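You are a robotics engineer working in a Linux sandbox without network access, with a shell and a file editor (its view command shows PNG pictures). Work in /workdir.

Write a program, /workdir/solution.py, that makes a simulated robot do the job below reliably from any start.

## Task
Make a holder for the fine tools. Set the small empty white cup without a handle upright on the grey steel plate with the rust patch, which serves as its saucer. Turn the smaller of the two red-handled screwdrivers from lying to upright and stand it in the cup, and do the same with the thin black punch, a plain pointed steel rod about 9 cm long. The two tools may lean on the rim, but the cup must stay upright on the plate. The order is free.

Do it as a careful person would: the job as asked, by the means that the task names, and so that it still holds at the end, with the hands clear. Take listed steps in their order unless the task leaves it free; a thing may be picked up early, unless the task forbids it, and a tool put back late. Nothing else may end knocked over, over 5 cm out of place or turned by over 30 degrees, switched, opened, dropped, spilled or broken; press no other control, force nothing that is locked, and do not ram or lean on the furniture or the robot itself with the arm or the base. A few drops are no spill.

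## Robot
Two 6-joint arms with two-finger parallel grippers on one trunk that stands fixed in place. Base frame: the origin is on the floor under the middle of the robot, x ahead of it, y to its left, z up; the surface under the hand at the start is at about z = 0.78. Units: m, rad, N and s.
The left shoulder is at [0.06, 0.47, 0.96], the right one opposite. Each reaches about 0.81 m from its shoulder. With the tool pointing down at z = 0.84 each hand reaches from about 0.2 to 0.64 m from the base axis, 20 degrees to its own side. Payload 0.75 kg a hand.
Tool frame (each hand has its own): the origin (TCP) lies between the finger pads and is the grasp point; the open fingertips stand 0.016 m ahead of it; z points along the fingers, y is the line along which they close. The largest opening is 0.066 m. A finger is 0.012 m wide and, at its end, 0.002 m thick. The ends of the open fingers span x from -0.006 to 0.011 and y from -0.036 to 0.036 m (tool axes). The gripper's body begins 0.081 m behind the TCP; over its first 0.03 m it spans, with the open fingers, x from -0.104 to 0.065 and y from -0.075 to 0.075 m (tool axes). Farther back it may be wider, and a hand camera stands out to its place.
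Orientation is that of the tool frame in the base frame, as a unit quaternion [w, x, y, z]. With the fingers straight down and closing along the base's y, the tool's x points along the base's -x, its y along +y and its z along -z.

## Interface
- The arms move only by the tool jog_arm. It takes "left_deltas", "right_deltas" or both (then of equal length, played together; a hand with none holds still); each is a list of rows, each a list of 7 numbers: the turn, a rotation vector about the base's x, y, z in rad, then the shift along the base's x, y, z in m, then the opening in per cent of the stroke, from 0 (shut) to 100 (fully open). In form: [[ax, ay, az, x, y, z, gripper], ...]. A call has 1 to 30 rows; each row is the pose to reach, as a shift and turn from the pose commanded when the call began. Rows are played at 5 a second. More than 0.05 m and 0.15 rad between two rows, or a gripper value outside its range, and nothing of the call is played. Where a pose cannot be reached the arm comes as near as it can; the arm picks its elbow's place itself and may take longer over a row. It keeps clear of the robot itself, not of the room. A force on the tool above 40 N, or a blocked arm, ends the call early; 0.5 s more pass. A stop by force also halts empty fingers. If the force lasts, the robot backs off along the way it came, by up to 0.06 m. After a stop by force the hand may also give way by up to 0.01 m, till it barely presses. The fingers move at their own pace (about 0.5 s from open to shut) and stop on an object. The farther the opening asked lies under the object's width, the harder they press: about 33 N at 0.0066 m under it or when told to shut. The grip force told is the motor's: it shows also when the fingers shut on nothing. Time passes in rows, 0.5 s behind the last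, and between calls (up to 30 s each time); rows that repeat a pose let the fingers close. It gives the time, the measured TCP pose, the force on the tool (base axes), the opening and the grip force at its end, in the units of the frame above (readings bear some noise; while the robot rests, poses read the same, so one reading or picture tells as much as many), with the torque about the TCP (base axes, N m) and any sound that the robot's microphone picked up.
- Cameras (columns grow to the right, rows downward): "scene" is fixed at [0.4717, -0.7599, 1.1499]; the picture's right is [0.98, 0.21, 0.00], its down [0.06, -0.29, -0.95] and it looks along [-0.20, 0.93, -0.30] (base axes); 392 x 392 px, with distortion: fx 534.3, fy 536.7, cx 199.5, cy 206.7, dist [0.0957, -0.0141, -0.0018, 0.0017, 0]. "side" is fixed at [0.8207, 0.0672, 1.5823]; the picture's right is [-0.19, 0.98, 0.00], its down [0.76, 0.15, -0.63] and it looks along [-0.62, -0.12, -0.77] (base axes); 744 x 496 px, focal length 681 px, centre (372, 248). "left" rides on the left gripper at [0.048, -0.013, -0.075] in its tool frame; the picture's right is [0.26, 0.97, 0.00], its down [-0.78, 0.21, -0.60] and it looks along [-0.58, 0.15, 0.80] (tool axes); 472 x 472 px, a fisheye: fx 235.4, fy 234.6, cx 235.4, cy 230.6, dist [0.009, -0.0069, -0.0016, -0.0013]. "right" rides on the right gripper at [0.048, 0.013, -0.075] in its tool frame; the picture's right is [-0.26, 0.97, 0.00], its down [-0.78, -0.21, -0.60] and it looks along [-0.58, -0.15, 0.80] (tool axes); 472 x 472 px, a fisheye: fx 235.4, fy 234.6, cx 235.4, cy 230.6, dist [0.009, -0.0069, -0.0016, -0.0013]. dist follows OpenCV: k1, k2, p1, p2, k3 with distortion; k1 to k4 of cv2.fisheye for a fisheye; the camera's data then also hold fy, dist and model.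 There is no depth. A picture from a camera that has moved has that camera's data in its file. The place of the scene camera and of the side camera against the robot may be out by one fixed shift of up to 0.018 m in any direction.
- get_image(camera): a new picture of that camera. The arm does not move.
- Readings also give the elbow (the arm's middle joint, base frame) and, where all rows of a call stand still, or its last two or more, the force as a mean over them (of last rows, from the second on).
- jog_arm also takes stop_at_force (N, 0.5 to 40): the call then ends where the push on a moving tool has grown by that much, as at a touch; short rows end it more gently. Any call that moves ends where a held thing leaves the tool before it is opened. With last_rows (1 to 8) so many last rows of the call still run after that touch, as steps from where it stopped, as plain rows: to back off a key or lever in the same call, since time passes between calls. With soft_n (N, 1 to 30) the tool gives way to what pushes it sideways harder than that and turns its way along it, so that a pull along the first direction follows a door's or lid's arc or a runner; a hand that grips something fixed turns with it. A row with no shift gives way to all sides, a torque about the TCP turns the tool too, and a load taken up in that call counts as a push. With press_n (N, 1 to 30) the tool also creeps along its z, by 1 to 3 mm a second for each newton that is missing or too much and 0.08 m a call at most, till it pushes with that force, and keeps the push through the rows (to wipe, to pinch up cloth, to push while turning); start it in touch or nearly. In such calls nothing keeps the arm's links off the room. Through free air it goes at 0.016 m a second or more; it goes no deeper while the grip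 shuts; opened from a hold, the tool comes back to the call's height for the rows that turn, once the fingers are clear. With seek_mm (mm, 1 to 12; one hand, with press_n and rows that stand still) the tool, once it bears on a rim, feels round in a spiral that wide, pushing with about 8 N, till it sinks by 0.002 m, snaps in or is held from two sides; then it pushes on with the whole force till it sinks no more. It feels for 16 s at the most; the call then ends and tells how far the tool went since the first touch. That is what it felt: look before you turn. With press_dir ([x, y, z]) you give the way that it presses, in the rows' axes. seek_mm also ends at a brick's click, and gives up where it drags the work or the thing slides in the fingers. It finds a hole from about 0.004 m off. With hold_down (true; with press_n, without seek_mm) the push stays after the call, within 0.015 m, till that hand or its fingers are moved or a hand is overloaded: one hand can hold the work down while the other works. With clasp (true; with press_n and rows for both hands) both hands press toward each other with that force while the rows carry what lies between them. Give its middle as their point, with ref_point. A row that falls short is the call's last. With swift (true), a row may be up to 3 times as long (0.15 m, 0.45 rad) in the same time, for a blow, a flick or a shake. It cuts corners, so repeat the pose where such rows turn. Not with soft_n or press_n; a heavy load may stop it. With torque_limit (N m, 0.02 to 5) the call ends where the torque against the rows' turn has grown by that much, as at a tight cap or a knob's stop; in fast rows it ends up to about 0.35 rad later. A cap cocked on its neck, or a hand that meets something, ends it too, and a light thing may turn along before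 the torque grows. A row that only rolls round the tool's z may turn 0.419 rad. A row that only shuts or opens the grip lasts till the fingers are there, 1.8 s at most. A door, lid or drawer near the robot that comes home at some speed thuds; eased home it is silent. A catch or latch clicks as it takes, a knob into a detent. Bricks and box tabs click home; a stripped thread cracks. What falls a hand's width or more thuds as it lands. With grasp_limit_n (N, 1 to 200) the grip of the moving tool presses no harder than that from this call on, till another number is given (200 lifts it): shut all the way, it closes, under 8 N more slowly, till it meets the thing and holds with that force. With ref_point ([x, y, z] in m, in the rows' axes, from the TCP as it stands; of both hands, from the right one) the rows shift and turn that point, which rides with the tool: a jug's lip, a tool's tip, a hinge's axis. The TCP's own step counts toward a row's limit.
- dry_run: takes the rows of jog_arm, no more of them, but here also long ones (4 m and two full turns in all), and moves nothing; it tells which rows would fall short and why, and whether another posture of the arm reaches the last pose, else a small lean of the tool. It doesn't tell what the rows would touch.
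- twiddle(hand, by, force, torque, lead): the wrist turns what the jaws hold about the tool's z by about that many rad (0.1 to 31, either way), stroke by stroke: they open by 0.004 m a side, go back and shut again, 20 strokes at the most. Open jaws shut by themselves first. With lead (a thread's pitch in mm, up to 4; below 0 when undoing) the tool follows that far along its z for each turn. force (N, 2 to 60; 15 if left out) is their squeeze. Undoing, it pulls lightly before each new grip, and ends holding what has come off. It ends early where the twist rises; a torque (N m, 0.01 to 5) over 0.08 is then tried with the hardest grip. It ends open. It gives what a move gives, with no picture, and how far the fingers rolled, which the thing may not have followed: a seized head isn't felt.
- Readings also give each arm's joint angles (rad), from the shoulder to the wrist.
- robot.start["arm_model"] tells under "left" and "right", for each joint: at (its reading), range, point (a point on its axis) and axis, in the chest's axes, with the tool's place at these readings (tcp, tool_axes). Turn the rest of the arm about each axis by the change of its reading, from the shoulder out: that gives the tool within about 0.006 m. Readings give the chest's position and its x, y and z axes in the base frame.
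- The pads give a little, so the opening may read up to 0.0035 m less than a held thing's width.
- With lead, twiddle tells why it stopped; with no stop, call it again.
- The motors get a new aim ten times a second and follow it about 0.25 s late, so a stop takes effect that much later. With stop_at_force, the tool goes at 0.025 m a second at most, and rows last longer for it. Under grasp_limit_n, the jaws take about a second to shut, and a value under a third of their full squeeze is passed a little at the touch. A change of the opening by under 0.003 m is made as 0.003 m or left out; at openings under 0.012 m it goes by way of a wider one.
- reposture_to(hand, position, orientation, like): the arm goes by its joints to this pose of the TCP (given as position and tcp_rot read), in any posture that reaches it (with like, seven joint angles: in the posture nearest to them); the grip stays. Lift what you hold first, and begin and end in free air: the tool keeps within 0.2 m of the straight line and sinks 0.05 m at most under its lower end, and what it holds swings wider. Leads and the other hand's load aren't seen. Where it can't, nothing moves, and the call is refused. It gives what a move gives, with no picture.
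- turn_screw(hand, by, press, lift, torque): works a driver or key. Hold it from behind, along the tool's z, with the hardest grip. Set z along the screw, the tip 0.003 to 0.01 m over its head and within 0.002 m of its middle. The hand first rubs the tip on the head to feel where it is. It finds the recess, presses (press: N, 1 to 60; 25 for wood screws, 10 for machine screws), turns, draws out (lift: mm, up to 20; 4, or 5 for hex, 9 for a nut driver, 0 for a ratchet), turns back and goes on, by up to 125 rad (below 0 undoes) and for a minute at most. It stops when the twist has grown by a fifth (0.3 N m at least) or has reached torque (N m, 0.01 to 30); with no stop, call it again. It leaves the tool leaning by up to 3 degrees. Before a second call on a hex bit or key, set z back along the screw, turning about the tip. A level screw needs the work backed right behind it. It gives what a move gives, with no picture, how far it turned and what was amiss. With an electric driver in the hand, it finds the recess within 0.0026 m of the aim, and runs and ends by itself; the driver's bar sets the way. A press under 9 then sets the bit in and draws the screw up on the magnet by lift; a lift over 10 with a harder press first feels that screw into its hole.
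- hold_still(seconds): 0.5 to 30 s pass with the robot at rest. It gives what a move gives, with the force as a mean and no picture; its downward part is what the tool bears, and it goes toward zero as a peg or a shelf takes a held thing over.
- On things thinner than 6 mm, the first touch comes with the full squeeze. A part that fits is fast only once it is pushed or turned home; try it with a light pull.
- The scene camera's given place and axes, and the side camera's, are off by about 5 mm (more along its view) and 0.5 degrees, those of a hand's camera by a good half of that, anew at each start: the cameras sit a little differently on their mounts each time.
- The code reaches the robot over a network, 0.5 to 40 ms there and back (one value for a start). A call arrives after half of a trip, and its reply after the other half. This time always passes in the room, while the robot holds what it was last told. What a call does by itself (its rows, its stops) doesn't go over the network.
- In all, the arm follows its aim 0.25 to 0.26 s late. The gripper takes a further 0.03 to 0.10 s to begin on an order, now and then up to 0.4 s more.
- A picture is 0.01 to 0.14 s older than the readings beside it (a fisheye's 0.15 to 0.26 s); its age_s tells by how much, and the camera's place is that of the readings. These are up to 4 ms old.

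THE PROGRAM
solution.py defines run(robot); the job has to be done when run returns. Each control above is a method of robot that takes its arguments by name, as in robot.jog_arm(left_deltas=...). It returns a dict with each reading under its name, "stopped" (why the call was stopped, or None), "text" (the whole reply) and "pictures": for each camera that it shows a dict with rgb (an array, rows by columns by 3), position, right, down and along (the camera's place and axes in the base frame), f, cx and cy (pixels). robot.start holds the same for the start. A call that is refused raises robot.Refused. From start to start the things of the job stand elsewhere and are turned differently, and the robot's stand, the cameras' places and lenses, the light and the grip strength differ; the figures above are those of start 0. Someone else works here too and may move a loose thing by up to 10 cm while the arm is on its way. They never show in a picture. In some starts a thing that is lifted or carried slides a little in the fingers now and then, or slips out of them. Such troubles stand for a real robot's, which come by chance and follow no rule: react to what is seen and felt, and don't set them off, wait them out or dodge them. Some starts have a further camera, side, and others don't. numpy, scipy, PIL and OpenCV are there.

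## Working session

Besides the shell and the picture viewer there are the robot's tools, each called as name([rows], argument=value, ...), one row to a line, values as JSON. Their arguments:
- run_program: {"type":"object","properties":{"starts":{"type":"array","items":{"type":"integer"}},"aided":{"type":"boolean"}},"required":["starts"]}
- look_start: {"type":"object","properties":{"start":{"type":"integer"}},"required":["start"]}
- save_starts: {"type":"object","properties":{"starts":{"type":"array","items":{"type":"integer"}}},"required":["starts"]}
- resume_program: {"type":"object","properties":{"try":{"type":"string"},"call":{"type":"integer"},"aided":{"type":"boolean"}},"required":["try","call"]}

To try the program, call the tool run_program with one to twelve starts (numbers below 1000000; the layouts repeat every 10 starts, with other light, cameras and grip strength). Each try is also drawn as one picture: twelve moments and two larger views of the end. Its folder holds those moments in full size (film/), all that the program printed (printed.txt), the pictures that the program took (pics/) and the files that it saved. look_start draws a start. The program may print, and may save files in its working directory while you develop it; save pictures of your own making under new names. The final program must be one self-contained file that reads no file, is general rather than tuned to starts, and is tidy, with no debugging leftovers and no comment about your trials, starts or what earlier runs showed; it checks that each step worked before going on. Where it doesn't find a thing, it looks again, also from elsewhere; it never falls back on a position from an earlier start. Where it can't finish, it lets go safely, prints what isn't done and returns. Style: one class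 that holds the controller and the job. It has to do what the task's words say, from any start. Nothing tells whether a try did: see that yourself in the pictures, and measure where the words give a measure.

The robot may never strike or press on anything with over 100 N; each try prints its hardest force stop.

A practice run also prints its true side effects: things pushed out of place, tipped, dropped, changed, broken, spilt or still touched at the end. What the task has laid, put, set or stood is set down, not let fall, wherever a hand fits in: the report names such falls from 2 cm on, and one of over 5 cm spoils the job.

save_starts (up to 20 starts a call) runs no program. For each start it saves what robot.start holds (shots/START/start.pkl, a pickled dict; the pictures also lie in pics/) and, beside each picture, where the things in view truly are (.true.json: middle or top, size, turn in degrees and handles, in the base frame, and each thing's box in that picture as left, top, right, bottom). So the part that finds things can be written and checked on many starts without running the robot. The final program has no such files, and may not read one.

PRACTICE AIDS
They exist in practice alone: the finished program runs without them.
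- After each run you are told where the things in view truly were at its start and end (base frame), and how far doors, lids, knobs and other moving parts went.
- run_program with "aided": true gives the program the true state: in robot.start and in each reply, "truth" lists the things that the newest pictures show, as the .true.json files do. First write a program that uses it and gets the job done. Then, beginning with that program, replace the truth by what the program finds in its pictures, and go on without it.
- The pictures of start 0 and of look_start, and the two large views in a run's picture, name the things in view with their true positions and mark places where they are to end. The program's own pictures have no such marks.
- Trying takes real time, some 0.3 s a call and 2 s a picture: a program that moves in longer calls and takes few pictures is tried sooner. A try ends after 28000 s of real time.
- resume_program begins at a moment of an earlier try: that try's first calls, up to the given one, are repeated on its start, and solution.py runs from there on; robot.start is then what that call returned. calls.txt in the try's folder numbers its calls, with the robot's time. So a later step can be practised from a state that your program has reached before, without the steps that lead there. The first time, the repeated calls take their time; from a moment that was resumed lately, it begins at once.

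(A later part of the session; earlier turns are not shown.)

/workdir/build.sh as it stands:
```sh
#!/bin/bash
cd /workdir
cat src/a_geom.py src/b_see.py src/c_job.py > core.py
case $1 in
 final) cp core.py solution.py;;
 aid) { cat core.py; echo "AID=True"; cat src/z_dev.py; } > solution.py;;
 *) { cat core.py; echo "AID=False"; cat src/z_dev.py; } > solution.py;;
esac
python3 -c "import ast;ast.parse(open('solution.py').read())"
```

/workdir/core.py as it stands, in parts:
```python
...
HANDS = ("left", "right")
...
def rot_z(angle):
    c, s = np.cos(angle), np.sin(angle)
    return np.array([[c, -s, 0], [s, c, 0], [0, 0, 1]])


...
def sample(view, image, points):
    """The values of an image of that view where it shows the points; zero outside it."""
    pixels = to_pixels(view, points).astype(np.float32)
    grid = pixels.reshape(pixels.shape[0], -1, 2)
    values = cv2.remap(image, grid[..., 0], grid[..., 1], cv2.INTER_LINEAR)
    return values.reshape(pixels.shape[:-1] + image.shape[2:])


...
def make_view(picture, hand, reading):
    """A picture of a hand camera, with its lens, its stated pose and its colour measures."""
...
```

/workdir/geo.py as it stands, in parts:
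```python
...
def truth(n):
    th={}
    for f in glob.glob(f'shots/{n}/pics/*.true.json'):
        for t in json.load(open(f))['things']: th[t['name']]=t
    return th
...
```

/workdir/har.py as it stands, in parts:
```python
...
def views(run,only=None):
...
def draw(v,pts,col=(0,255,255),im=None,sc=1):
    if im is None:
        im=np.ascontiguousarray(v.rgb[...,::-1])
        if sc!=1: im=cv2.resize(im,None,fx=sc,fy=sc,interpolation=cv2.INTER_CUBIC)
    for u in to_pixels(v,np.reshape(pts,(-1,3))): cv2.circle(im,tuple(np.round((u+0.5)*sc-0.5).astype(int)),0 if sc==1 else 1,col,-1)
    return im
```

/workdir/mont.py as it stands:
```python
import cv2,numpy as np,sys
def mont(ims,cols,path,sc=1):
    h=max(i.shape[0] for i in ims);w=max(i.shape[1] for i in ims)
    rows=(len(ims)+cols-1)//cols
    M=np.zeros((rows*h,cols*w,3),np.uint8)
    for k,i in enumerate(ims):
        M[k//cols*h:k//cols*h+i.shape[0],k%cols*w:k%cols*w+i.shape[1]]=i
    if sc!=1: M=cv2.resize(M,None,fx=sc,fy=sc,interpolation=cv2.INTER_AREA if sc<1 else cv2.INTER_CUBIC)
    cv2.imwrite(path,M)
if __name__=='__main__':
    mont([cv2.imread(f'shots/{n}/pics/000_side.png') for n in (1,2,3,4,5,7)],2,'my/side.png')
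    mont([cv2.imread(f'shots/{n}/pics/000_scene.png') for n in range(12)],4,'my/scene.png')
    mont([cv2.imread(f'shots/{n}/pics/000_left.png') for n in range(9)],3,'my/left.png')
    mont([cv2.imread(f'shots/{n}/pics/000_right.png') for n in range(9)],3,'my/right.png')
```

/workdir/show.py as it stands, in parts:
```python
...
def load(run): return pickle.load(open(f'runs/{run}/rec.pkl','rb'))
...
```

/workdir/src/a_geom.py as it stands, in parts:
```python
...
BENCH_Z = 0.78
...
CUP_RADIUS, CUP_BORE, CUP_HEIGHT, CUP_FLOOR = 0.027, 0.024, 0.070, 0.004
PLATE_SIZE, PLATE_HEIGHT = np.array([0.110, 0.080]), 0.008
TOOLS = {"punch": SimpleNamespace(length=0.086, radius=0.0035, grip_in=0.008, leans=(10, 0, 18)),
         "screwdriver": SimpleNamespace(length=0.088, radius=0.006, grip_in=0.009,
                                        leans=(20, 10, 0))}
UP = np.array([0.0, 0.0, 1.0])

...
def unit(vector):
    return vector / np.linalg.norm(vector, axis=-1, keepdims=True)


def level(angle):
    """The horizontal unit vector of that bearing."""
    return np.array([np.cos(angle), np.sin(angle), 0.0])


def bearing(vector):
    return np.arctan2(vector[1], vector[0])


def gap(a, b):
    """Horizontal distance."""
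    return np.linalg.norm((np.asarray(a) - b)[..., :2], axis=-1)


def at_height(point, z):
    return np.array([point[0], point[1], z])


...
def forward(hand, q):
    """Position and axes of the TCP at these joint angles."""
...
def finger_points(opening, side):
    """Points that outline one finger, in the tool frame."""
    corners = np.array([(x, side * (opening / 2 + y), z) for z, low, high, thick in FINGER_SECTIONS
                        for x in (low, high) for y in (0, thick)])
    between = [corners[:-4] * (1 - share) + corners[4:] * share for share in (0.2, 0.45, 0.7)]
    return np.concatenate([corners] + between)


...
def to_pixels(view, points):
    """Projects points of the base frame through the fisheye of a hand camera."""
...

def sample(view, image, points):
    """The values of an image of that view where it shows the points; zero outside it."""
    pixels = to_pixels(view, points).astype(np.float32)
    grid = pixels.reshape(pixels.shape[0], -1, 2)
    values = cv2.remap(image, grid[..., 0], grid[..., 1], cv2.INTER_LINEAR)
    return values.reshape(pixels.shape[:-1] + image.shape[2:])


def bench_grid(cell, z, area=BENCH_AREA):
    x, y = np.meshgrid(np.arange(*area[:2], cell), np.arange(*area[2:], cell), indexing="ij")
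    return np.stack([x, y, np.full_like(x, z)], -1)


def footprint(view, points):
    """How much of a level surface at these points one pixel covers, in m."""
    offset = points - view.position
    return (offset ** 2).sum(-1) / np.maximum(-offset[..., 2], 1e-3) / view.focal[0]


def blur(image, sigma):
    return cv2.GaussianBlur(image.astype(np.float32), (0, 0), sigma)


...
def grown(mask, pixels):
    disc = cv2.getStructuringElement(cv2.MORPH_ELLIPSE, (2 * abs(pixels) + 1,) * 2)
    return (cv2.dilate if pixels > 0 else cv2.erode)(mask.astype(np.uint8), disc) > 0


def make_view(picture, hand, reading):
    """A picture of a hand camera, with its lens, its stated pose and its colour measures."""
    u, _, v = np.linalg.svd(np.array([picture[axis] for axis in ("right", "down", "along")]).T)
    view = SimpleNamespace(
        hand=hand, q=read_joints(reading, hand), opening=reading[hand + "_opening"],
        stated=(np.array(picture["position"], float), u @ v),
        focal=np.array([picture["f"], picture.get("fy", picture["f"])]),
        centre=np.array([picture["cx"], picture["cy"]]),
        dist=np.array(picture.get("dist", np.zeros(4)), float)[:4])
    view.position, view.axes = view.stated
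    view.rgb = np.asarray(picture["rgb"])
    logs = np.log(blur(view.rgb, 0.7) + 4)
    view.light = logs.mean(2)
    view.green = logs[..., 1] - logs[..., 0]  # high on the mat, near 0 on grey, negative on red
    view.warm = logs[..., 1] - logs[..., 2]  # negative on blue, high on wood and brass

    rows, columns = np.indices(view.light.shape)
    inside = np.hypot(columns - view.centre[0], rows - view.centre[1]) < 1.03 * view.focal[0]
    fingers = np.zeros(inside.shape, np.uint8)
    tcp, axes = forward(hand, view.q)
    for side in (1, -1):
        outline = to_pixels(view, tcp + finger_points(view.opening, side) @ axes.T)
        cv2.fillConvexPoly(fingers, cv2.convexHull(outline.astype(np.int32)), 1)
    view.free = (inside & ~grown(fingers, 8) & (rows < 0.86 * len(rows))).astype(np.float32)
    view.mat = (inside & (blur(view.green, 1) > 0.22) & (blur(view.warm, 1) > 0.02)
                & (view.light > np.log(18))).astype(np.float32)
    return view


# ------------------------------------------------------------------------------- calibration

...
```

View /workdir/my/v.png

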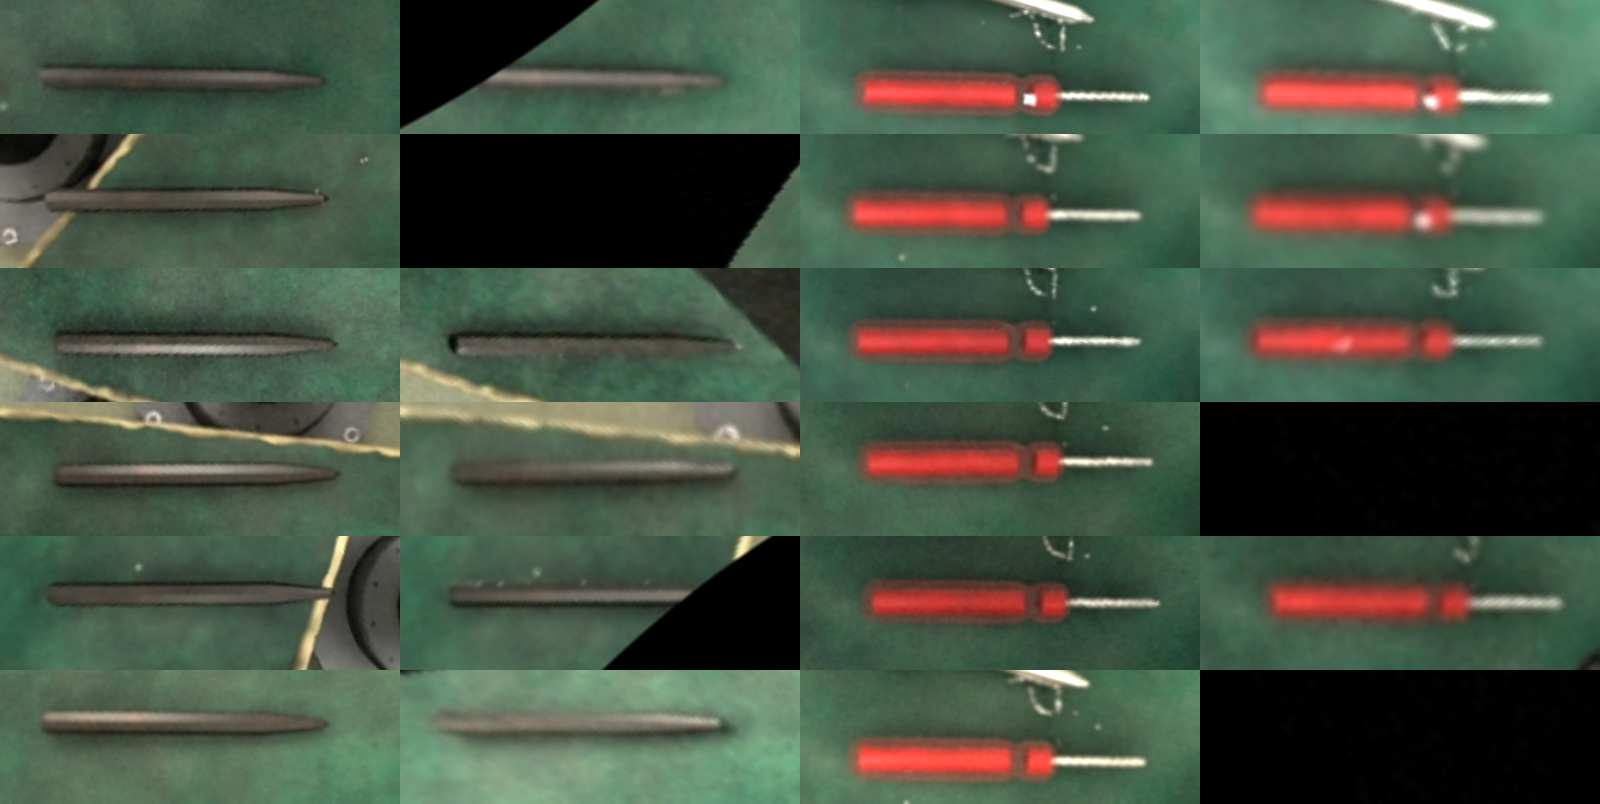

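```bash
cd /workdir && cat > t8.py <<'E'
from har import *
S=[]
for n in range(20):
    st=pickle.load(open(f'shots/{n}/start.pkl','rb'))
    for h in HANDS:
        v=make_view(st['pictures'][h],h,st); m=(v.mat>0)&(v.free>0)
        S.append([np.median(x[m]) for x in(v.light,v.green,v.warm)]+[m.mean()])
S=np.array(S);print('mat',S.min(0),np.median(S,0),S.max(0))
for run in ['004_start0']+[f'005_start{i}' for i in range(1,6)]:
    vs=views(run)
    for v in vs[:10]:
        m=(v.mat>0)&(v.free>0); ml=np.median(v.light[m])
        o=[f'{run} {v.call:2d} {v.hand[0]} mat {ml:.2f} {np.median(v.green[m]):.2f} {np.median(v.warm[m]):.2f}']
        for name in('cup','plate'):
            if name not in v.truth: continue
            c=np.array(v.truth[name]['centre'])
            if name=='cup': P=c+np.array([[x,y,z] for x in(-.01,0,.01) for y in(-.01,0,.01) for z in(-.02,0,.02)])
            else: P=c+np.array([[x,y,0.004] for x in(-.04,.04) for y in(-.026,.026)])@rot_z(np.radians(v.truth[name]['yaw'])).T
            if sample(v,v.free,P).min()<1: continue
            o.append(f'{name} {np.median(sample(v,v.light,P))-ml:.2f} {np.median(sample(v,v.green,P)):.2f} {np.median(sample(v,v.warm,P)):.2f}')
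            if name=='plate':
                P=c+np.array([[x,y,0.004] for x in(-.01,0,.01) for y in(-.01,0,.01)])
                o.append(f'rust {np.median(sample(v,v.light,P))-ml:.2f} {np.median(sample(v,v.green,P)):.2f} {np.median(sample(v,v.warm,P)):.2f}')
        if v.call in(5,7,16,20): print(' | '.join(o))
E
python3 t8.py
```

```text
mat [3.8303 0.3319 0.1322 0.1354] [4.1293 0.3751 0.2161 0.1931] [4.3733 0.4789 0.2764 0.2978]
004_start0  5 l mat 4.26 0.39 0.20 | cup 0.89 0.02 0.08 | plate 0.47 -0.01 0.13 | rust 0.47 -0.42 0.28
004_start0  7 l mat 4.09 0.43 0.22
004_start0 16 r mat 4.15 0.41 0.23 | plate 0.63 -0.03 0.15 | rust 0.51 -0.40 0.28
004_start0 20 r mat 4.06 0.41 0.23 | cup 0.28 -0.01 0.09
005_start1  5 l mat 4.08 0.40 0.23 | cup 0.74 0.01 0.12 | plate 0.46 -0.02 0.15 | rust 0.50 -0.41 0.29
005_start1  7 l mat 4.13 0.42 0.23 | plate 0.45 -0.02 0.15 | rust 0.51 -0.43 0.31
005_start1 16 r mat 4.03 0.40 0.26 | plate 0.60 -0.05 0.17 | rust 0.57 -0.45 0.31
005_start1 20 r mat 4.08 0.39 0.25 | cup 0.28 -0.02 0.12
005_start2  5 l mat 4.06 0.42 0.20 | cup 0.75 0.04 0.09 | plate 0.44 0.00 0.12 | rust 0.51 -0.37 0.25
005_start2  7 l mat 4.00 0.43 0.21 | cup 0.97 0.04 0.07
005_start2 16 r mat 4.16 0.40 0.23 | cup 0.39 -0.00 0.10 | plate 0.55 -0.03 0.15 | rust 0.51 -0.40 0.27
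005_start2 20 r mat 4.08 0.37 0.22 | cup 0.26 -0.00 0.11
005_start3  5 l mat 4.04 0.38 0.26 | cup 0.85 -0.01 0.14 | plate 0.52 -0.06 0.17 | rust 0.51 -0.47 0.33
005_start3  7 l mat 4.02 0.40 0.26 | cup 0.94 -0.02 0.12 | plate 0.53 -0.05 0.17 | rust 0.52 -0.46 0.32
005_start3 16 r mat 4.16 0.38 0.25 | plate 0.64 -0.06 0.16 | rust 0.51 -0.44 0.30
005_start3 20 r mat 4.09 0.35 0.25 | cup 0.11 -0.03 0.13 | plate 0.62 -0.06 0.15 | rust 0.58 -0.45 0.30
005_start4  5 l mat 3.91 0.37 0.23 | cup 0.95 -0.01 0.10 | plate 0.42 -0.05 0.16 | rust 0.48 -0.49 0.33
005_start4  7 l mat 3.96 0.38 0.24
005_start4 16 r mat 4.01 0.40 0.23 | plate 0.56 -0.03 0.15 | rust 0.48 -0.46 0.31
005_start4 20 r mat 4.05 0.41 0.23 | cup 0.22 0.00 0.10 | plate 0.63 -0.02 0.14 | rust 0.52 -0.44 0.31
005_start5  5 l mat 4.24 0.34 0.28 | cup 0.83 -0.03 0.15 | plate 0.47 -0.07 0.20 | rust 0.49 -0.40 0.31
005_start5  7 l mat 4.16 0.36 0.29 | plate 0.46 -0.07 0.20 | rust 0.51 -0.40 0.30
005_start5 16 r mat 4.31 0.38 0.26 | cup 0.33 -0.02 0.12 | plate 0.58 -0.05 0.18 | rust 0.54 -0.35 0.28
005_start5 20 r mat 4.31 0.39 0.26 | cup 0.28 -0.02 0.14
```

```bash
cd /workdir && python3 - <<'E'
s=open('src/a_geom.py').read()
old=s[s.index("def sample(view"):s.index("def bench_grid")]
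new='''def read_pixels(image, pixels):
    """The values of an image at these places; zero outside it."""
    flat = pixels.reshape(-1, 2).astype(np.float32)
    grid = np.resize(flat, (len(flat) // 1024 + 1, 1024, 2))
    values = cv2.remap(image, grid, None, cv2.INTER_LINEAR).reshape(-1, *image.shape[2:])
    return values[:len(flat)].reshape(pixels.shape[:-1] + image.shape[2:])


def sample(view, image, points):
    """The values of an image of that view where it shows the points."""
    return read_pixels(image, to_pixels(view, points))


'''
s=s.replace(old,new)
old=s[s.index("    rows, columns = np.indices"):s.index("    view.mat = ")]
new='''    rows, columns = np.indices(view.light.shape)
    inside = np.hypot(columns - view.centre[0], rows - view.centre[1]) < 1.03 * view.focal[0]
    tcp, axes = forward(hand, view.q)
    fingers = [tcp + finger_points(view.opening, side) @ axes.T for side in (1, -1)]
    view.free = (inside & ~covered(view, fingers, 8) & (rows < 0.86 * len(rows))).astype(np.float32)
'''
s=s.replace(old,new)
s=s.replace('''def make_view(picture''','''def covered(view, solids, margin):
    """The pixels that convex solids, each given by points, hide in a view."""
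    mask = np.zeros(view.light.shape, np.uint8)
    for points in solids:
        cv2.fillConvexPoly(mask, cv2.convexHull(to_pixels(view, points).astype(np.int32)), 1)
    return grown(mask, margin)


def make_view(picture''')
s=s.replace('''    return np.array([np.cos(angle), np.sin(angle), 0.0])''','''    return np.stack([np.cos(angle), np.sin(angle), np.zeros_like(angle, float)], -1)''')
s=s.replace('''    return view


# ------------------------------------------------------------------------------- calibration''','''    view.light -= np.median(view.light[view.mat > 0]) if view.mat.mean() > 0.03 else np.log(60)
    return view


# ------------------------------------------------------------------------------- calibration''')
old=s[s.index("TOOLS = {"):s.index("UP = np.array")]
new='''TOOLS = {  # profile: radius over the distance from the butt; body: the part of the tool's colour
    "punch": SimpleNamespace(
        length=0.086, radius=0.0035, body=0.070, grip_in=0.008, leans=(10, 0, 18),
        profile=((0.0, 0.062, 0.084), (0.0035, 0.0035, 0.0014))),
    "screwdriver": SimpleNamespace(
        length=0.088, radius=0.006, body=0.046, grip_in=0.009, leans=(20, 10, 0),
        profile=((0.0, 0.0595, 0.0605, 0.088), (0.0052, 0.0052, 0.0015, 0.0015)))}
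'''
s=s.replace(old,new)
open('src/a_geom.py','w').write(s)
E
cat > src/b_see.py <<'E'


# -------------------------------------------------------------------------------- perception
# A thing is found by fitting the outline of its model to the edges in a picture.  An outline
# function takes many poses at once and gives for each: points on the outline as the camera sees
# it, the outward direction at each, and points that must show the thing's own colour.

SEARCH_CELL = 0.003
LEAST_QUALITY = {"cup": 0.55, "plate": 0.55, "punch": 0.6, "screwdriver": 0.55}


def cup_at(base, axis=UP, quality=0.0):
    return SimpleNamespace(base=base, axis=axis, quality=quality,
                           marks=np.array([base, base + CUP_HEIGHT * axis]))


def plate_at(centre, yaw, quality=0.0):
    centre = at_height(centre, BENCH_Z + PLATE_HEIGHT)
    return SimpleNamespace(centre=centre, yaw=yaw, axes=rot_z(yaw), quality=quality,
                           marks=centre[None])


def tube(ends, radius):
    """Points round both ends of a cylinder."""
    first = unit(np.cross(ends[1] - ends[0], [0.36, 0.48, 0.8]))
    second = unit(np.cross(ends[1] - ends[0], first))
    ring = level(np.arange(0, 2 * np.pi, np.pi / 8))[:, :2] @ np.array([first, second])
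    return np.concatenate([end + radius * ring for end in ends])


def cup_outline(poses, camera):
    """A pose is the middle of the rim and the lean of the axis along x and y."""
    rim = poses[:, None, :3]
    axis = unit(np.concatenate([poses[:, None, 3:], np.ones((len(poses), 1, 1))], -1))
    toward = camera - rim - ((camera - rim) * axis).sum(-1, keepdims=True) * axis + 1e-9
    tangent = np.arccos(np.minimum(CUP_RADIUS / np.linalg.norm(toward, axis=-1), 1))
    far = tangent + (2 * np.pi - 2 * tangent) * np.linspace(0, 1, 18)
    lip = np.tile(np.arange(20) * np.pi / 10, (len(poses), 1))
    angle = np.c_[far, lip, tangent * np.repeat([1, -1], 7), tangent * np.linspace(-0.9, 0.9, 8)]
    radial = (np.cos(angle)[..., None] * unit(toward)
              + np.sin(angle)[..., None] * np.cross(axis, unit(toward)))
    radius = np.repeat([CUP_RADIUS, CUP_BORE, CUP_RADIUS], [18, 20, 22])[:, None]
    depth = np.r_[np.zeros(38), np.tile(np.linspace(0.1, 0.9, 7), 2), np.full(8, 0.99)][:, None]
    edge = rim + radius * radial - depth * CUP_HEIGHT * axis
    body = np.concatenate([rim + 0.0255 * radial[:, 18:38:3], edge[:, -6:-2] + 0.02 * axis], 1)
    return edge, np.where(radius == CUP_BORE, -radial, radial), body


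def plate_outline(poses, camera):
    """A pose is x, y and yaw.  Sides that face the camera end at the bench, others at the top."""
    centre = np.c_[poses[:, :2], np.full(len(poses), BENCH_Z + PLATE_HEIGHT)][:, None]
    axes = np.stack([level(poses[:, 2]), level(poses[:, 2] + np.pi / 2)], 1)
    outward = np.repeat([[1, 0], [-1, 0], [0, 1], [0, -1]], 9, axis=0)
    spots = outward + np.abs(outward[:, ::-1]) * np.tile(np.linspace(-0.88, 0.88, 9), 4)[:, None]
    edge, normal = centre + spots * PLATE_SIZE / 2 @ axes, outward @ axes
    edge[..., 2] -= PLATE_HEIGHT * (((camera - edge) * normal).sum(-1) > 0)
    return edge, normal, centre + spots[::3] * PLATE_SIZE * 0.4 @ axes


def tool_outline(name, butt, way, camera):
    """A pose is the butt's place and the direction to the tip."""
    kind, butt, way = TOOLS[name], butt[:, None], way[:, None]
    along = np.linspace(0.003, kind.length - 0.003, 15)
    radius = np.interp(along, *kind.profile)[:, None]
    middle = butt + along[:, None] * way
    side = unit(np.cross(way, middle - camera))
    caps = butt + np.array([0.0005, kind.length - 0.0005])[:, None] * way
    cap_normals = np.array([[-1], [1]]) * way
    edge = np.concatenate([middle + radius * side, middle - radius * side] + 3 * [caps], 1)
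    normal = np.concatenate([side, -side] + 3 * [cap_normals], 1)
    return edge, normal, butt + np.linspace(0.005, kind.body, 8)[:, None] * way


def appearance(view, name, hidden=()):
    """An image of three layers: a level that steps up onto the thing, its colour, what is in view."""
    light, green, warm = view.light, view.green, view.warm
    grey = (np.abs(green) < 0.17) & (warm > -0.08) & (warm < 0.33)
    if name == "cup":
        step, colour = light / 0.25 - np.clip(green, 0, 1) / 0.4, grey & (light > -0.1)
    elif name == "plate":
        step, colour = -np.clip(green, 0, 1) / 0.15, (green < 0.17) & (warm > 0) & (light > 0)
    elif name == "punch":
        step = -np.clip(green, 0, 1) / 0.12 - light / 0.4
        colour = (np.abs(green) < 0.24) & (warm > -0.1) & (light < 0.45)
    else:
        step, colour = -green / 0.35, (green < -0.55) & (warm < 0.3)
    return np.dstack([step, colour, view.free * ~covered(view, hidden, 3)]).astype(np.float32)


def colour_share(view, image, body):
    _, colour, free = np.moveaxis(sample(view, image, body), -1, 0)
    return ((colour * free).sum(-1) + 0.3) / (free.sum(-1) + 0.4)


def agreement(view, image, outline, reach, least_seen):
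    """The share of each outline that the picture bears out, looking reach to both sides of it."""
    edge, normal, body = outline
    pixels = to_pixels(view, edge)
    across = to_pixels(view, edge + reach * normal) - pixels + 1e-6
    across *= np.maximum(1, 1.2 / np.linalg.norm(across, axis=-1, keepdims=True))
    inner, outer = read_pixels(image, pixels - across), read_pixels(image, pixels + across)
    seen = inner[..., 2] * outer[..., 2]
    found = (seen * np.maximum(np.tanh(inner[..., 0] - outer[..., 0]), -0.3)).sum(-1)
    share = found / np.maximum(seen.sum(-1), least_seen * seen.shape[-1])
    return share * np.minimum(colour_share(view, image, body) / 0.75, 1)


def climb(score, pose, steps):
    """Improves a pose by trying all sums of the steps, which are halved when none helps."""
    moves = np.array(list(product((0, -1, 1), repeat=len(steps)))) @ steps
    for size, reach in ((1, 0.002), (0.5, 0.0014), (0.25, 0.0008), (0.1, 0.0008)):
        for _ in range(12):
            scores = score(pose + size * moves, reach)
            pose = pose + size * moves[scores.argmax()]
            if scores.argmax() == 0:
                break
    return scores.max(), pose


def best_fit(score, seeds, steps, tries=3):
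    """Climbs from the best few seeds that lie apart; returns quality and pose of the winner."""
    scores = np.concatenate([score(seeds[i:i + 3000], 0.002) for i in range(0, len(seeds), 3000)])
    fits = []
    for _ in range(tries):
        seed = seeds[scores.argmax()]
        fits.append(climb(score, seed, steps))
        scores[gap(seeds, seed) < 0.015] = -1
    return max(fits, key=lambda fit: fit[0])


def search_places(view, z, around, radius):
    """A grid of places at height z, and which of them are near enough to the camera and around."""
    grid = bench_grid(SEARCH_CELL, z)
    wanted = (footprint(view, grid) < 0.0035) & (sample(view, view.free, grid) > 0.5)
    return grid, wanted if around is None else wanted & (gap(grid, around) < radius)


def with_yaws(places, yaws):
    return np.c_[np.repeat(places[:, :2], len(yaws), 0), np.tile(yaws, len(places))]


def cup_scorer(view, hidden):
    image = appearance(view, "cup", hidden)
    return image, lambda poses, reach: agreement(view, image, cup_outline(poses, view.position),
                                                 reach, 0.7)


def fit_free_cup(view, score, pose):
    """Fits the cup with its height and lean left free."""
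    steps = np.diag([0.002, 0.002, 0, 0.04, 0.04])
    steps[2, :3] = 0.003 * unit(view.position - pose[:3])
    quality, pose = climb(score, pose, steps)
    axis = unit(np.r_[pose[3:], 1])
    return cup_at(pose[:3] - CUP_HEIGHT * axis, axis, quality)


def find_cup(view, around=None, radius=0.0, hidden=()):
    """The cup: standing on the bench or on the plate, unless it fits clearly better aslant."""
    image, score = cup_scorer(view, hidden)
    fits = []
    for floor in (BENCH_Z, BENCH_Z + PLATE_HEIGHT):
        grid, wanted = search_places(view, floor + CUP_HEIGHT, around, radius)
        rims = grid[wanted]
        rims = rims[colour_share(view, image, rims[:, None] + 0.0255 * level(np.arange(6))) > 0.7]
        if len(rims):
            fits.append(best_fit(score, np.c_[rims, np.zeros((len(rims), 2))], 0.002 * np.eye(5)[:2]))
    if not fits:
        return None
    quality, pose = max(fits, key=lambda fit: fit[0])
    slanted = fit_free_cup(view, score, pose)
    if slanted.quality > quality + 0.08:
        return slanted
    return cup_at(pose[:3] - CUP_HEIGHT * UP, UP, quality)


def find_plate(view, around=None, radius=0.0, hidden=()):
    """The plate: a grey rectangle round a patch of rust, or round the place where it is known."""
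    image = appearance(view, "plate", hidden)
    grid, wanted = search_places(view, BENCH_Z + PLATE_HEIGHT, around, radius)
    rust = (view.green < -0.22) & (view.green > -0.8) & (view.warm > 0.15) & (view.warm < 0.45)
    rust = grown(sample(view, rust.astype(np.float32), grid) > 0.9, 7)
    if around is not None:
        wanted = wanted & rust | (gap(grid, around) < min(radius, 0.02))
    places = grid[::2, ::2][(wanted if around is not None else wanted & rust)[::2, ::2]]
    seeds = with_yaws(places, np.radians(np.arange(0, 180, 7.5)))
    seeds = seeds[colour_share(view, image, plate_outline(seeds, view.position)[2]) > 0.7]
    if not len(seeds):
        return None

    def score(poses, reach):
        return agreement(view, image, plate_outline(poses, view.position), 1.7 * reach,
                         0.45 if hidden else 0.7)

    quality, pose = best_fit(score, seeds, np.diag([0.003, 0.003, 0.05]))
    return plate_at(pose, pose[2], quality)


def find_lying_tool(view, name, around=None, radius=0.0, hidden=(), floor=BENCH_Z):
    """A tool that lies on the bench; its marks are its butt and its tip."""
    kind, image = TOOLS[name], appearance(view, name, hidden)
    z = floor + kind.radius
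    grid, wanted = search_places(view, z, around, radius)
    colour = sample(view, image, grid)[..., 1]
    slender = (colour > 0.5) & (cv2.blur(colour, (9, 9)) < 0.6)
    seeds = with_yaws(grid[wanted & slender], np.radians(np.arange(0, 360, 5)))

    def butt_and_way(poses):
        way = level(poses[:, 2])
        return np.c_[poses[:, :2], np.full(len(poses), z)] - 0.036 * way, way

    def score(poses, reach):
        outline = tool_outline(name, *butt_and_way(poses), view.position)
        return agreement(view, image, outline, reach, 0.8)

    butt, way = butt_and_way(seeds)
    body = butt[:, None] + np.linspace(0.005, kind.body, 5)[:, None] * way[:, None]
    seeds = seeds[colour_share(view, image, body) > 0.7]
    if not len(seeds):
        return None
    steps = np.diag([0.002, 0.002, 0.04])
    quality, pose = best_fit(score, seeds, steps)
    way = level(pose[2])
    steps[:2, :2] = 0.004 * way[:2], 0.001 * np.cross(UP, way)[:2]
    turned = pose + np.r_[(kind.length - 0.072) * way[:2], np.pi]
    fits = sorted([climb(score, start, steps) for start in (pose, turned)], key=lambda fit: -fit[0])
    (butt,), (way,) = butt_and_way(fits[0][1][None])
    return SimpleNamespace(marks=np.array([butt, butt + kind.length * way]), quality=fits[0][0],
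                           lead=fits[0][0] - fits[1][0])
E
./build.sh aid; cat > t9.py <<'E'
from har import *
import sys
name=sys.argv[1]; runs=sys.argv[2:] or ['004_start0']+[f'005_start{i}' for i in range(1,6)]
for run in runs:
    out=[];T=0
    for v in views(run):
        if v.opening<0.06: continue
        t0=time.time()
        r=find_cup(v) if name=='cup' else find_plate(v) if name=='plate' else find_lying_tool(v,name)
        T+=time.time()-t0
        t=v.truth.get(name)
        if r is None or t is None: out.append(f'{v.call}:-'); continue
        e=(r.marks.mean(0)-t['centre'])*1000
        s=f'{v.call}:{r.quality:.2f}'
        if np.hypot(*e[:2])>20: s+='X'
        else:
            s+=f'({e[0]:.0f},{e[1]:.0f}'
            if name=='cup': s+=f',{e[2]:.0f}'+(f' tilt{np.degrees(np.arccos(r.axis[2])):.0f}' if r.axis[2]<1 else '')
            elif name=='plate': s+=f',{(np.degrees(r.yaw)-t["yaw"]+90)%180-90:.0f}d'
            else: s+=f',{(np.degrees(bearing(r.marks[0]-r.marks[1]))-t["yaw"]+180)%360-180:.0f}d,{r.lead:.2f}'
            s+=')'
        out.append(s)
    print(run,f'{T/len(out):.2f}s',' '.join(out))
E
for n in cup plate; do python3 t9.py $n > my/$n.txt & done; wait; for n in punch screwdriver; do python3 t9.py $n > my/$n.txt & done; wait; tail -n 20 my/{cup,plate,punch,screwdriver}.txt
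```

```text
==> my/cup.txt <==
004_start0 0.09s 3:0.52X 5:0.33X 7:0.34X 9:0.55X 12:0.93(2,7,0) 14:0.93(2,8,0) 16:0.75(3,8,0) 18:0.52X 20:0.93(3,8,0) 24:0.91(1,6,1 tilt0) 33:0.92(-1,7,0) 35:0.10X 54:0.88(-4,9,1 tilt7) 57:0.08X
005_start1 0.10s 3:0.54X 5:0.38X 7:0.33X 9:0.32(-5,2,0) 12:0.97(-4,3,0) 14:0.97(-3,2,0) 16:0.30X 18:0.56X 20:0.98(-5,2,4 tilt2) 23:0.94(-5,2,2 tilt2) 32:0.87(-4,3,0) 34:0.35X 55:0.93(-7,5,5 tilt7) 58:0.10X
005_start2 0.10s 3:0.56X 5:0.94(-4,-0,0) 7:0.95(-3,0,0) 9:0.98(-3,-0,0) 12:0.99(-3,0,0) 14:0.98(-4,0,0) 16:0.96(-3,1,0) 18:0.96(-4,1,0) 20:0.95(-4,0,0) 24:0.93(-4,0,0) 33:0.91(-3,1,0) 36:0.29X 57:0.95(-5,1,0) 60:0.19X 84:0.84(-4,-0,0)
005_start3 0.09s 3:0.55X 5:0.37X 7:0.80(-1,1,1 tilt3) 9:0.27X 12:0.99(0,-1,0) 14:0.97(-1,-1,0) 16:0.19X 18:0.95(-0,-0,0) 20:0.96(-0,-2,0) 23:0.98(-1,-2,1 tilt1) 32:0.93(-0,-3,3 tilt1) 35:0.31X 56:0.92(-4,0,3 tilt7) 59:0.11X 80:0.92(-2,2,-1 tilt5)
005_start4 0.12s 3:0.61X 5:0.45X 7:0.34X 9:0.46X 12:0.96(3,2,0) 14:0.97(3,2,0) 16:0.31X 18:0.67(1,2,0) 20:0.94(3,2,0) 23:0.97(1,2,2 tilt1) 32:0.88(3,2,0) 34:0.83(3,2,0) 53:0.95(1,1,3 tilt4) 56:0.37X
005_start5 0.10s 3:0.38X 5:0.78(-4,4,0) 7:0.20X 9:0.24X 12:0.32X 14:0.98(-4,4,0) 16:0.95(-4,4,0) 18:0.51X 20:0.91(-4,4,0) 23:0.85(-4,4,0) 32:0.94(-5,3,3 tilt0) 35:0.23X 58:0.89(-5,3,0) 61:0.09X

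==> my/plate.txt <==
004_start0 0.08s 3:0.34X 5:0.88(-1,6,1d) 7:0.88(-0,5,1d) 9:0.40X 12:0.70X 14:0.94(-0,8,1d) 16:0.94(-0,7,1d) 18:0.93(0,7,1d) 20:0.60X 24:0.29X 33:0.70(-1,7,1d) 35:0.34X 54:0.71X 57:0.25X
005_start1 0.08s 3:0.31X 5:0.92(-3,-1,1d) 7:0.93(-2,-1,1d) 9:0.63(-2,1,1d) 12:0.68X 14:0.88(-3,3,0d) 16:0.93(-3,2,0d) 18:0.93(-3,3,0d) 20:0.56X 23:0.34X 32:0.63(-3,2,0d) 34:- 55:0.42X 58:0.24X
005_start2 0.07s 3:0.35X 5:0.95(-3,-4,1d) 7:0.96(-1,-3,0d) 9:0.40X 12:0.57X 14:0.63X 16:0.96(-1,0,-0d) 18:0.97(-2,0,-0d) 20:0.88(-1,2,3d) 24:0.26X 33:0.71X 36:0.11(-15,1,-27d) 57:0.50X 60:0.23X 84:0.71(-4,0,0d)
005_start3 0.08s 3:0.22X 5:0.95(-1,-3,-0d) 7:0.95(1,-3,-1d) 9:0.37(-9,1,12d) 12:0.67X 14:0.93(1,-1,-0d) 16:0.93(1,-1,-0d) 18:0.96(1,-1,0d) 20:0.93(2,1,0d) 23:0.49(4,2,0d) 32:0.60(0,-1,0d) 35:- 56:0.71X 59:0.24X 80:0.89(1,-1,-0d)
005_start4 0.07s 3:0.27X 5:0.95(5,-2,-0d) 7:0.33X 9:0.51X 12:0.80(5,3,1d) 14:0.96(3,1,0d) 16:0.95(5,1,0d) 18:0.60X 20:0.93(3,4,1d) 23:0.22X 32:0.67(3,2,1d) 34:0.69(5,1,2d) 53:0.71X 56:0.30X
005_start5 0.09s 3:0.38X 5:0.87(-4,2,-0d) 7:0.95(-3,2,0d) 9:0.38X 12:0.68X 14:0.95(-4,5,-0d) 16:0.95(-3,3,0d) 18:0.95(-4,3,1d) 20:0.54X 23:0.47X 32:0.56X 35:- 58:0.50X 61:0.24X

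==> my/punch.txt <==
004_start0 0.16s 3:0.94(-3,7,0d,0.00) 5:0.96(-4,7,-178d,0.00) 7:0.97(-3,6,1d,0.07) 9:0.96(-2,6,1d,0.04) 12:0.87(-2,6,1d,0.03) 14:0.83X 16:0.98X 18:0.93(-2,6,1d,0.07) 20:0.87X 24:0.81X 33:0.83X 35:0.92(-3,6,1d,0.12) 54:0.83X 57:0.73X
005_start1 0.14s 3:0.85X 5:0.87X 7:0.88X 9:0.84(-2,2,0d,0.02) 12:0.93X 14:0.85X 16:0.99X 18:0.88X 20:0.86X 23:0.91X 32:0.88X 34:0.64X 55:0.85X 58:0.76X
005_start2 0.13s 3:0.90(-3,-0,-180d,0.01) 5:0.89X 7:0.91X 9:0.86X 12:0.91(-3,-2,-179d,0.00) 14:0.92(-3,-2,0d,0.00) 16:0.88X 18:0.82X 20:0.86(-4,-2,1d,0.04) 24:0.55X 33:0.63X 36:0.62(-3,-1,-178d,0.08) 57:0.91X 60:0.74X 84:0.76X
005_start3 0.15s 3:0.86X 5:0.89X 7:0.90X 9:0.89X 12:0.89X 14:0.85X 16:0.88X 18:0.88X 20:0.88X 23:0.66X 32:0.72X 35:0.92X 56:0.87X 59:0.72X 80:0.82X
005_start4 0.14s 3:0.93(6,3,-1d,0.00) 5:0.86X 7:0.93(3,2,-0d,0.01) 9:0.90X 12:0.81X 14:0.99X 16:0.88(4,1,-0d,0.01) 18:0.87X 20:0.90X 23:0.92X 32:0.86X 34:0.87X 53:0.84X 56:0.70X
005_start5 0.15s 3:0.86X 5:0.85X 7:0.88X 9:0.85X 12:0.92X 14:0.88X 16:0.86X 18:0.73X 20:0.86X 23:0.84X 32:0.90X 35:0.70(-5,4,178d,0.21) 58:0.80X 61:0.71X

==> my/screwdriver.txt <==
004_start0 0.03s 3:0.78(-5,8,2d,0.35) 5:0.79(-5,7,2d,0.35) 7:0.60X 9:0.80(-6,5,2d,0.12) 12:- 14:0.47X 16:0.74(-6,5,2d,0.07) 18:0.75(-6,5,2d,0.08) 20:- 24:- 33:0.42X 35:- 54:- 57:0.77(-5,6,3d,0.39)
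005_start1 0.03s 3:0.72(-4,3,1d,0.29) 5:0.74(-3,2,1d,0.12) 7:0.53X 9:0.74(-4,1,1d,0.17) 12:- 14:0.65X 16:0.79(-3,-1,1d,0.09) 18:0.80(-4,0,0d,0.15) 20:- 23:- 32:- 34:- 55:- 58:0.72(-3,1,2d,0.34)
005_start2 0.03s 3:0.76(-1,1,1d,0.13) 5:0.81(-2,0,0d,0.37) 7:0.56X 9:0.78(-3,-1,0d,0.20) 12:- 14:0.65X 16:0.78(-7,-5,5d,0.08) 18:0.63(-8,-3,4d,0.10) 20:- 24:- 33:0.43X 36:- 57:- 60:0.77(-1,0,1d,0.38) 84:0.68X
005_start3 0.03s 3:0.75(4,2,0d,0.12) 5:0.77(4,1,-0d,0.14) 7:0.60X 9:0.78(3,0,0d,0.15) 12:- 14:0.64X 16:0.76(2,3,0d,0.06) 18:0.76(2,1,1d,0.12) 20:- 23:- 32:- 35:0.31X 56:- 59:0.75(4,1,1d,0.38) 80:-
005_start4 0.02s 3:0.65(2,0,-3d,0.26) 5:0.79(4,4,0d,0.33) 7:0.79(3,3,1d,0.29) 9:0.79(-2,1,4d,0.12) 12:- 14:0.76(5,3,2d,0.04) 16:0.86(3,1,0d,0.16) 18:- 20:- 23:- 32:- 34:0.51X 53:- 56:0.78(4,3,2d,0.38)
005_start5 0.03s 3:0.73(-6,4,1d,0.26) 5:0.75(-5,4,1d,0.30) 7:- 9:0.74(-5,4,1d,0.08) 12:- 14:0.67X 16:0.64X 18:0.82(-6,0,2d,0.18) 20:- 23:- 32:0.34X 35:- 58:0.51X 61:0.69(-6,5,-1d,0.32)
```

```bash
cd /workdir && cat > t10.py <<'E'
from har import *
import sys
name=sys.argv[1]; ims=[]
for spec in sys.argv[2:]:
    run,ids=spec.split(':')
    for v in views(run,[int(i) for i in ids.split(',')]):
        r=find_cup(v) if name=='cup' else find_plate(v) if name=='plate' else find_lying_tool(v,name)
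        if name=='cup': e=cup_outline(np.r_[r.marks[1],r.axis[:2]/r.axis[2]][None],v.position)[0]
        elif name=='plate': e=plate_outline(np.r_[r.centre[:2],r.yaw][None],v.position)[0]
        else: e=tool_outline(name,r.marks[:1],unit(r.marks[1:]-r.marks[:1]),v.position)[0]
        v.rgb=np.clip(v.rgb*1.4,0,255).astype(np.uint8)
        im=draw(v,e,sc=3); u=to_pixels(v,e[0]); c=((u.max(0)+u.min(0))/2).astype(int); h=int(max(45,0.65*(u.max(0)-u.min(0)).max()))
        im=cv2.getRectSubPix(im,(6*h,6*h),tuple(3.0*c)); im=cv2.resize(im,(300,300))
        cv2.putText(im,f'{run[-3:]} {v.call} {r.quality:.2f} {r.marks.mean(0)[:2].round(2)}',(3,15),0,0.5,(0,255,255),1); ims.append(im)
mont(ims,5,'my/v.png')
E
python3 t10.py punch 004_start0:14,16,20,35 005_start1:3,5,12,34 005_start2:7,36,57 005_start3:3,7,35 005_start4:14,34 005_start5:3,12,32,35
```

```text
(no output)
```

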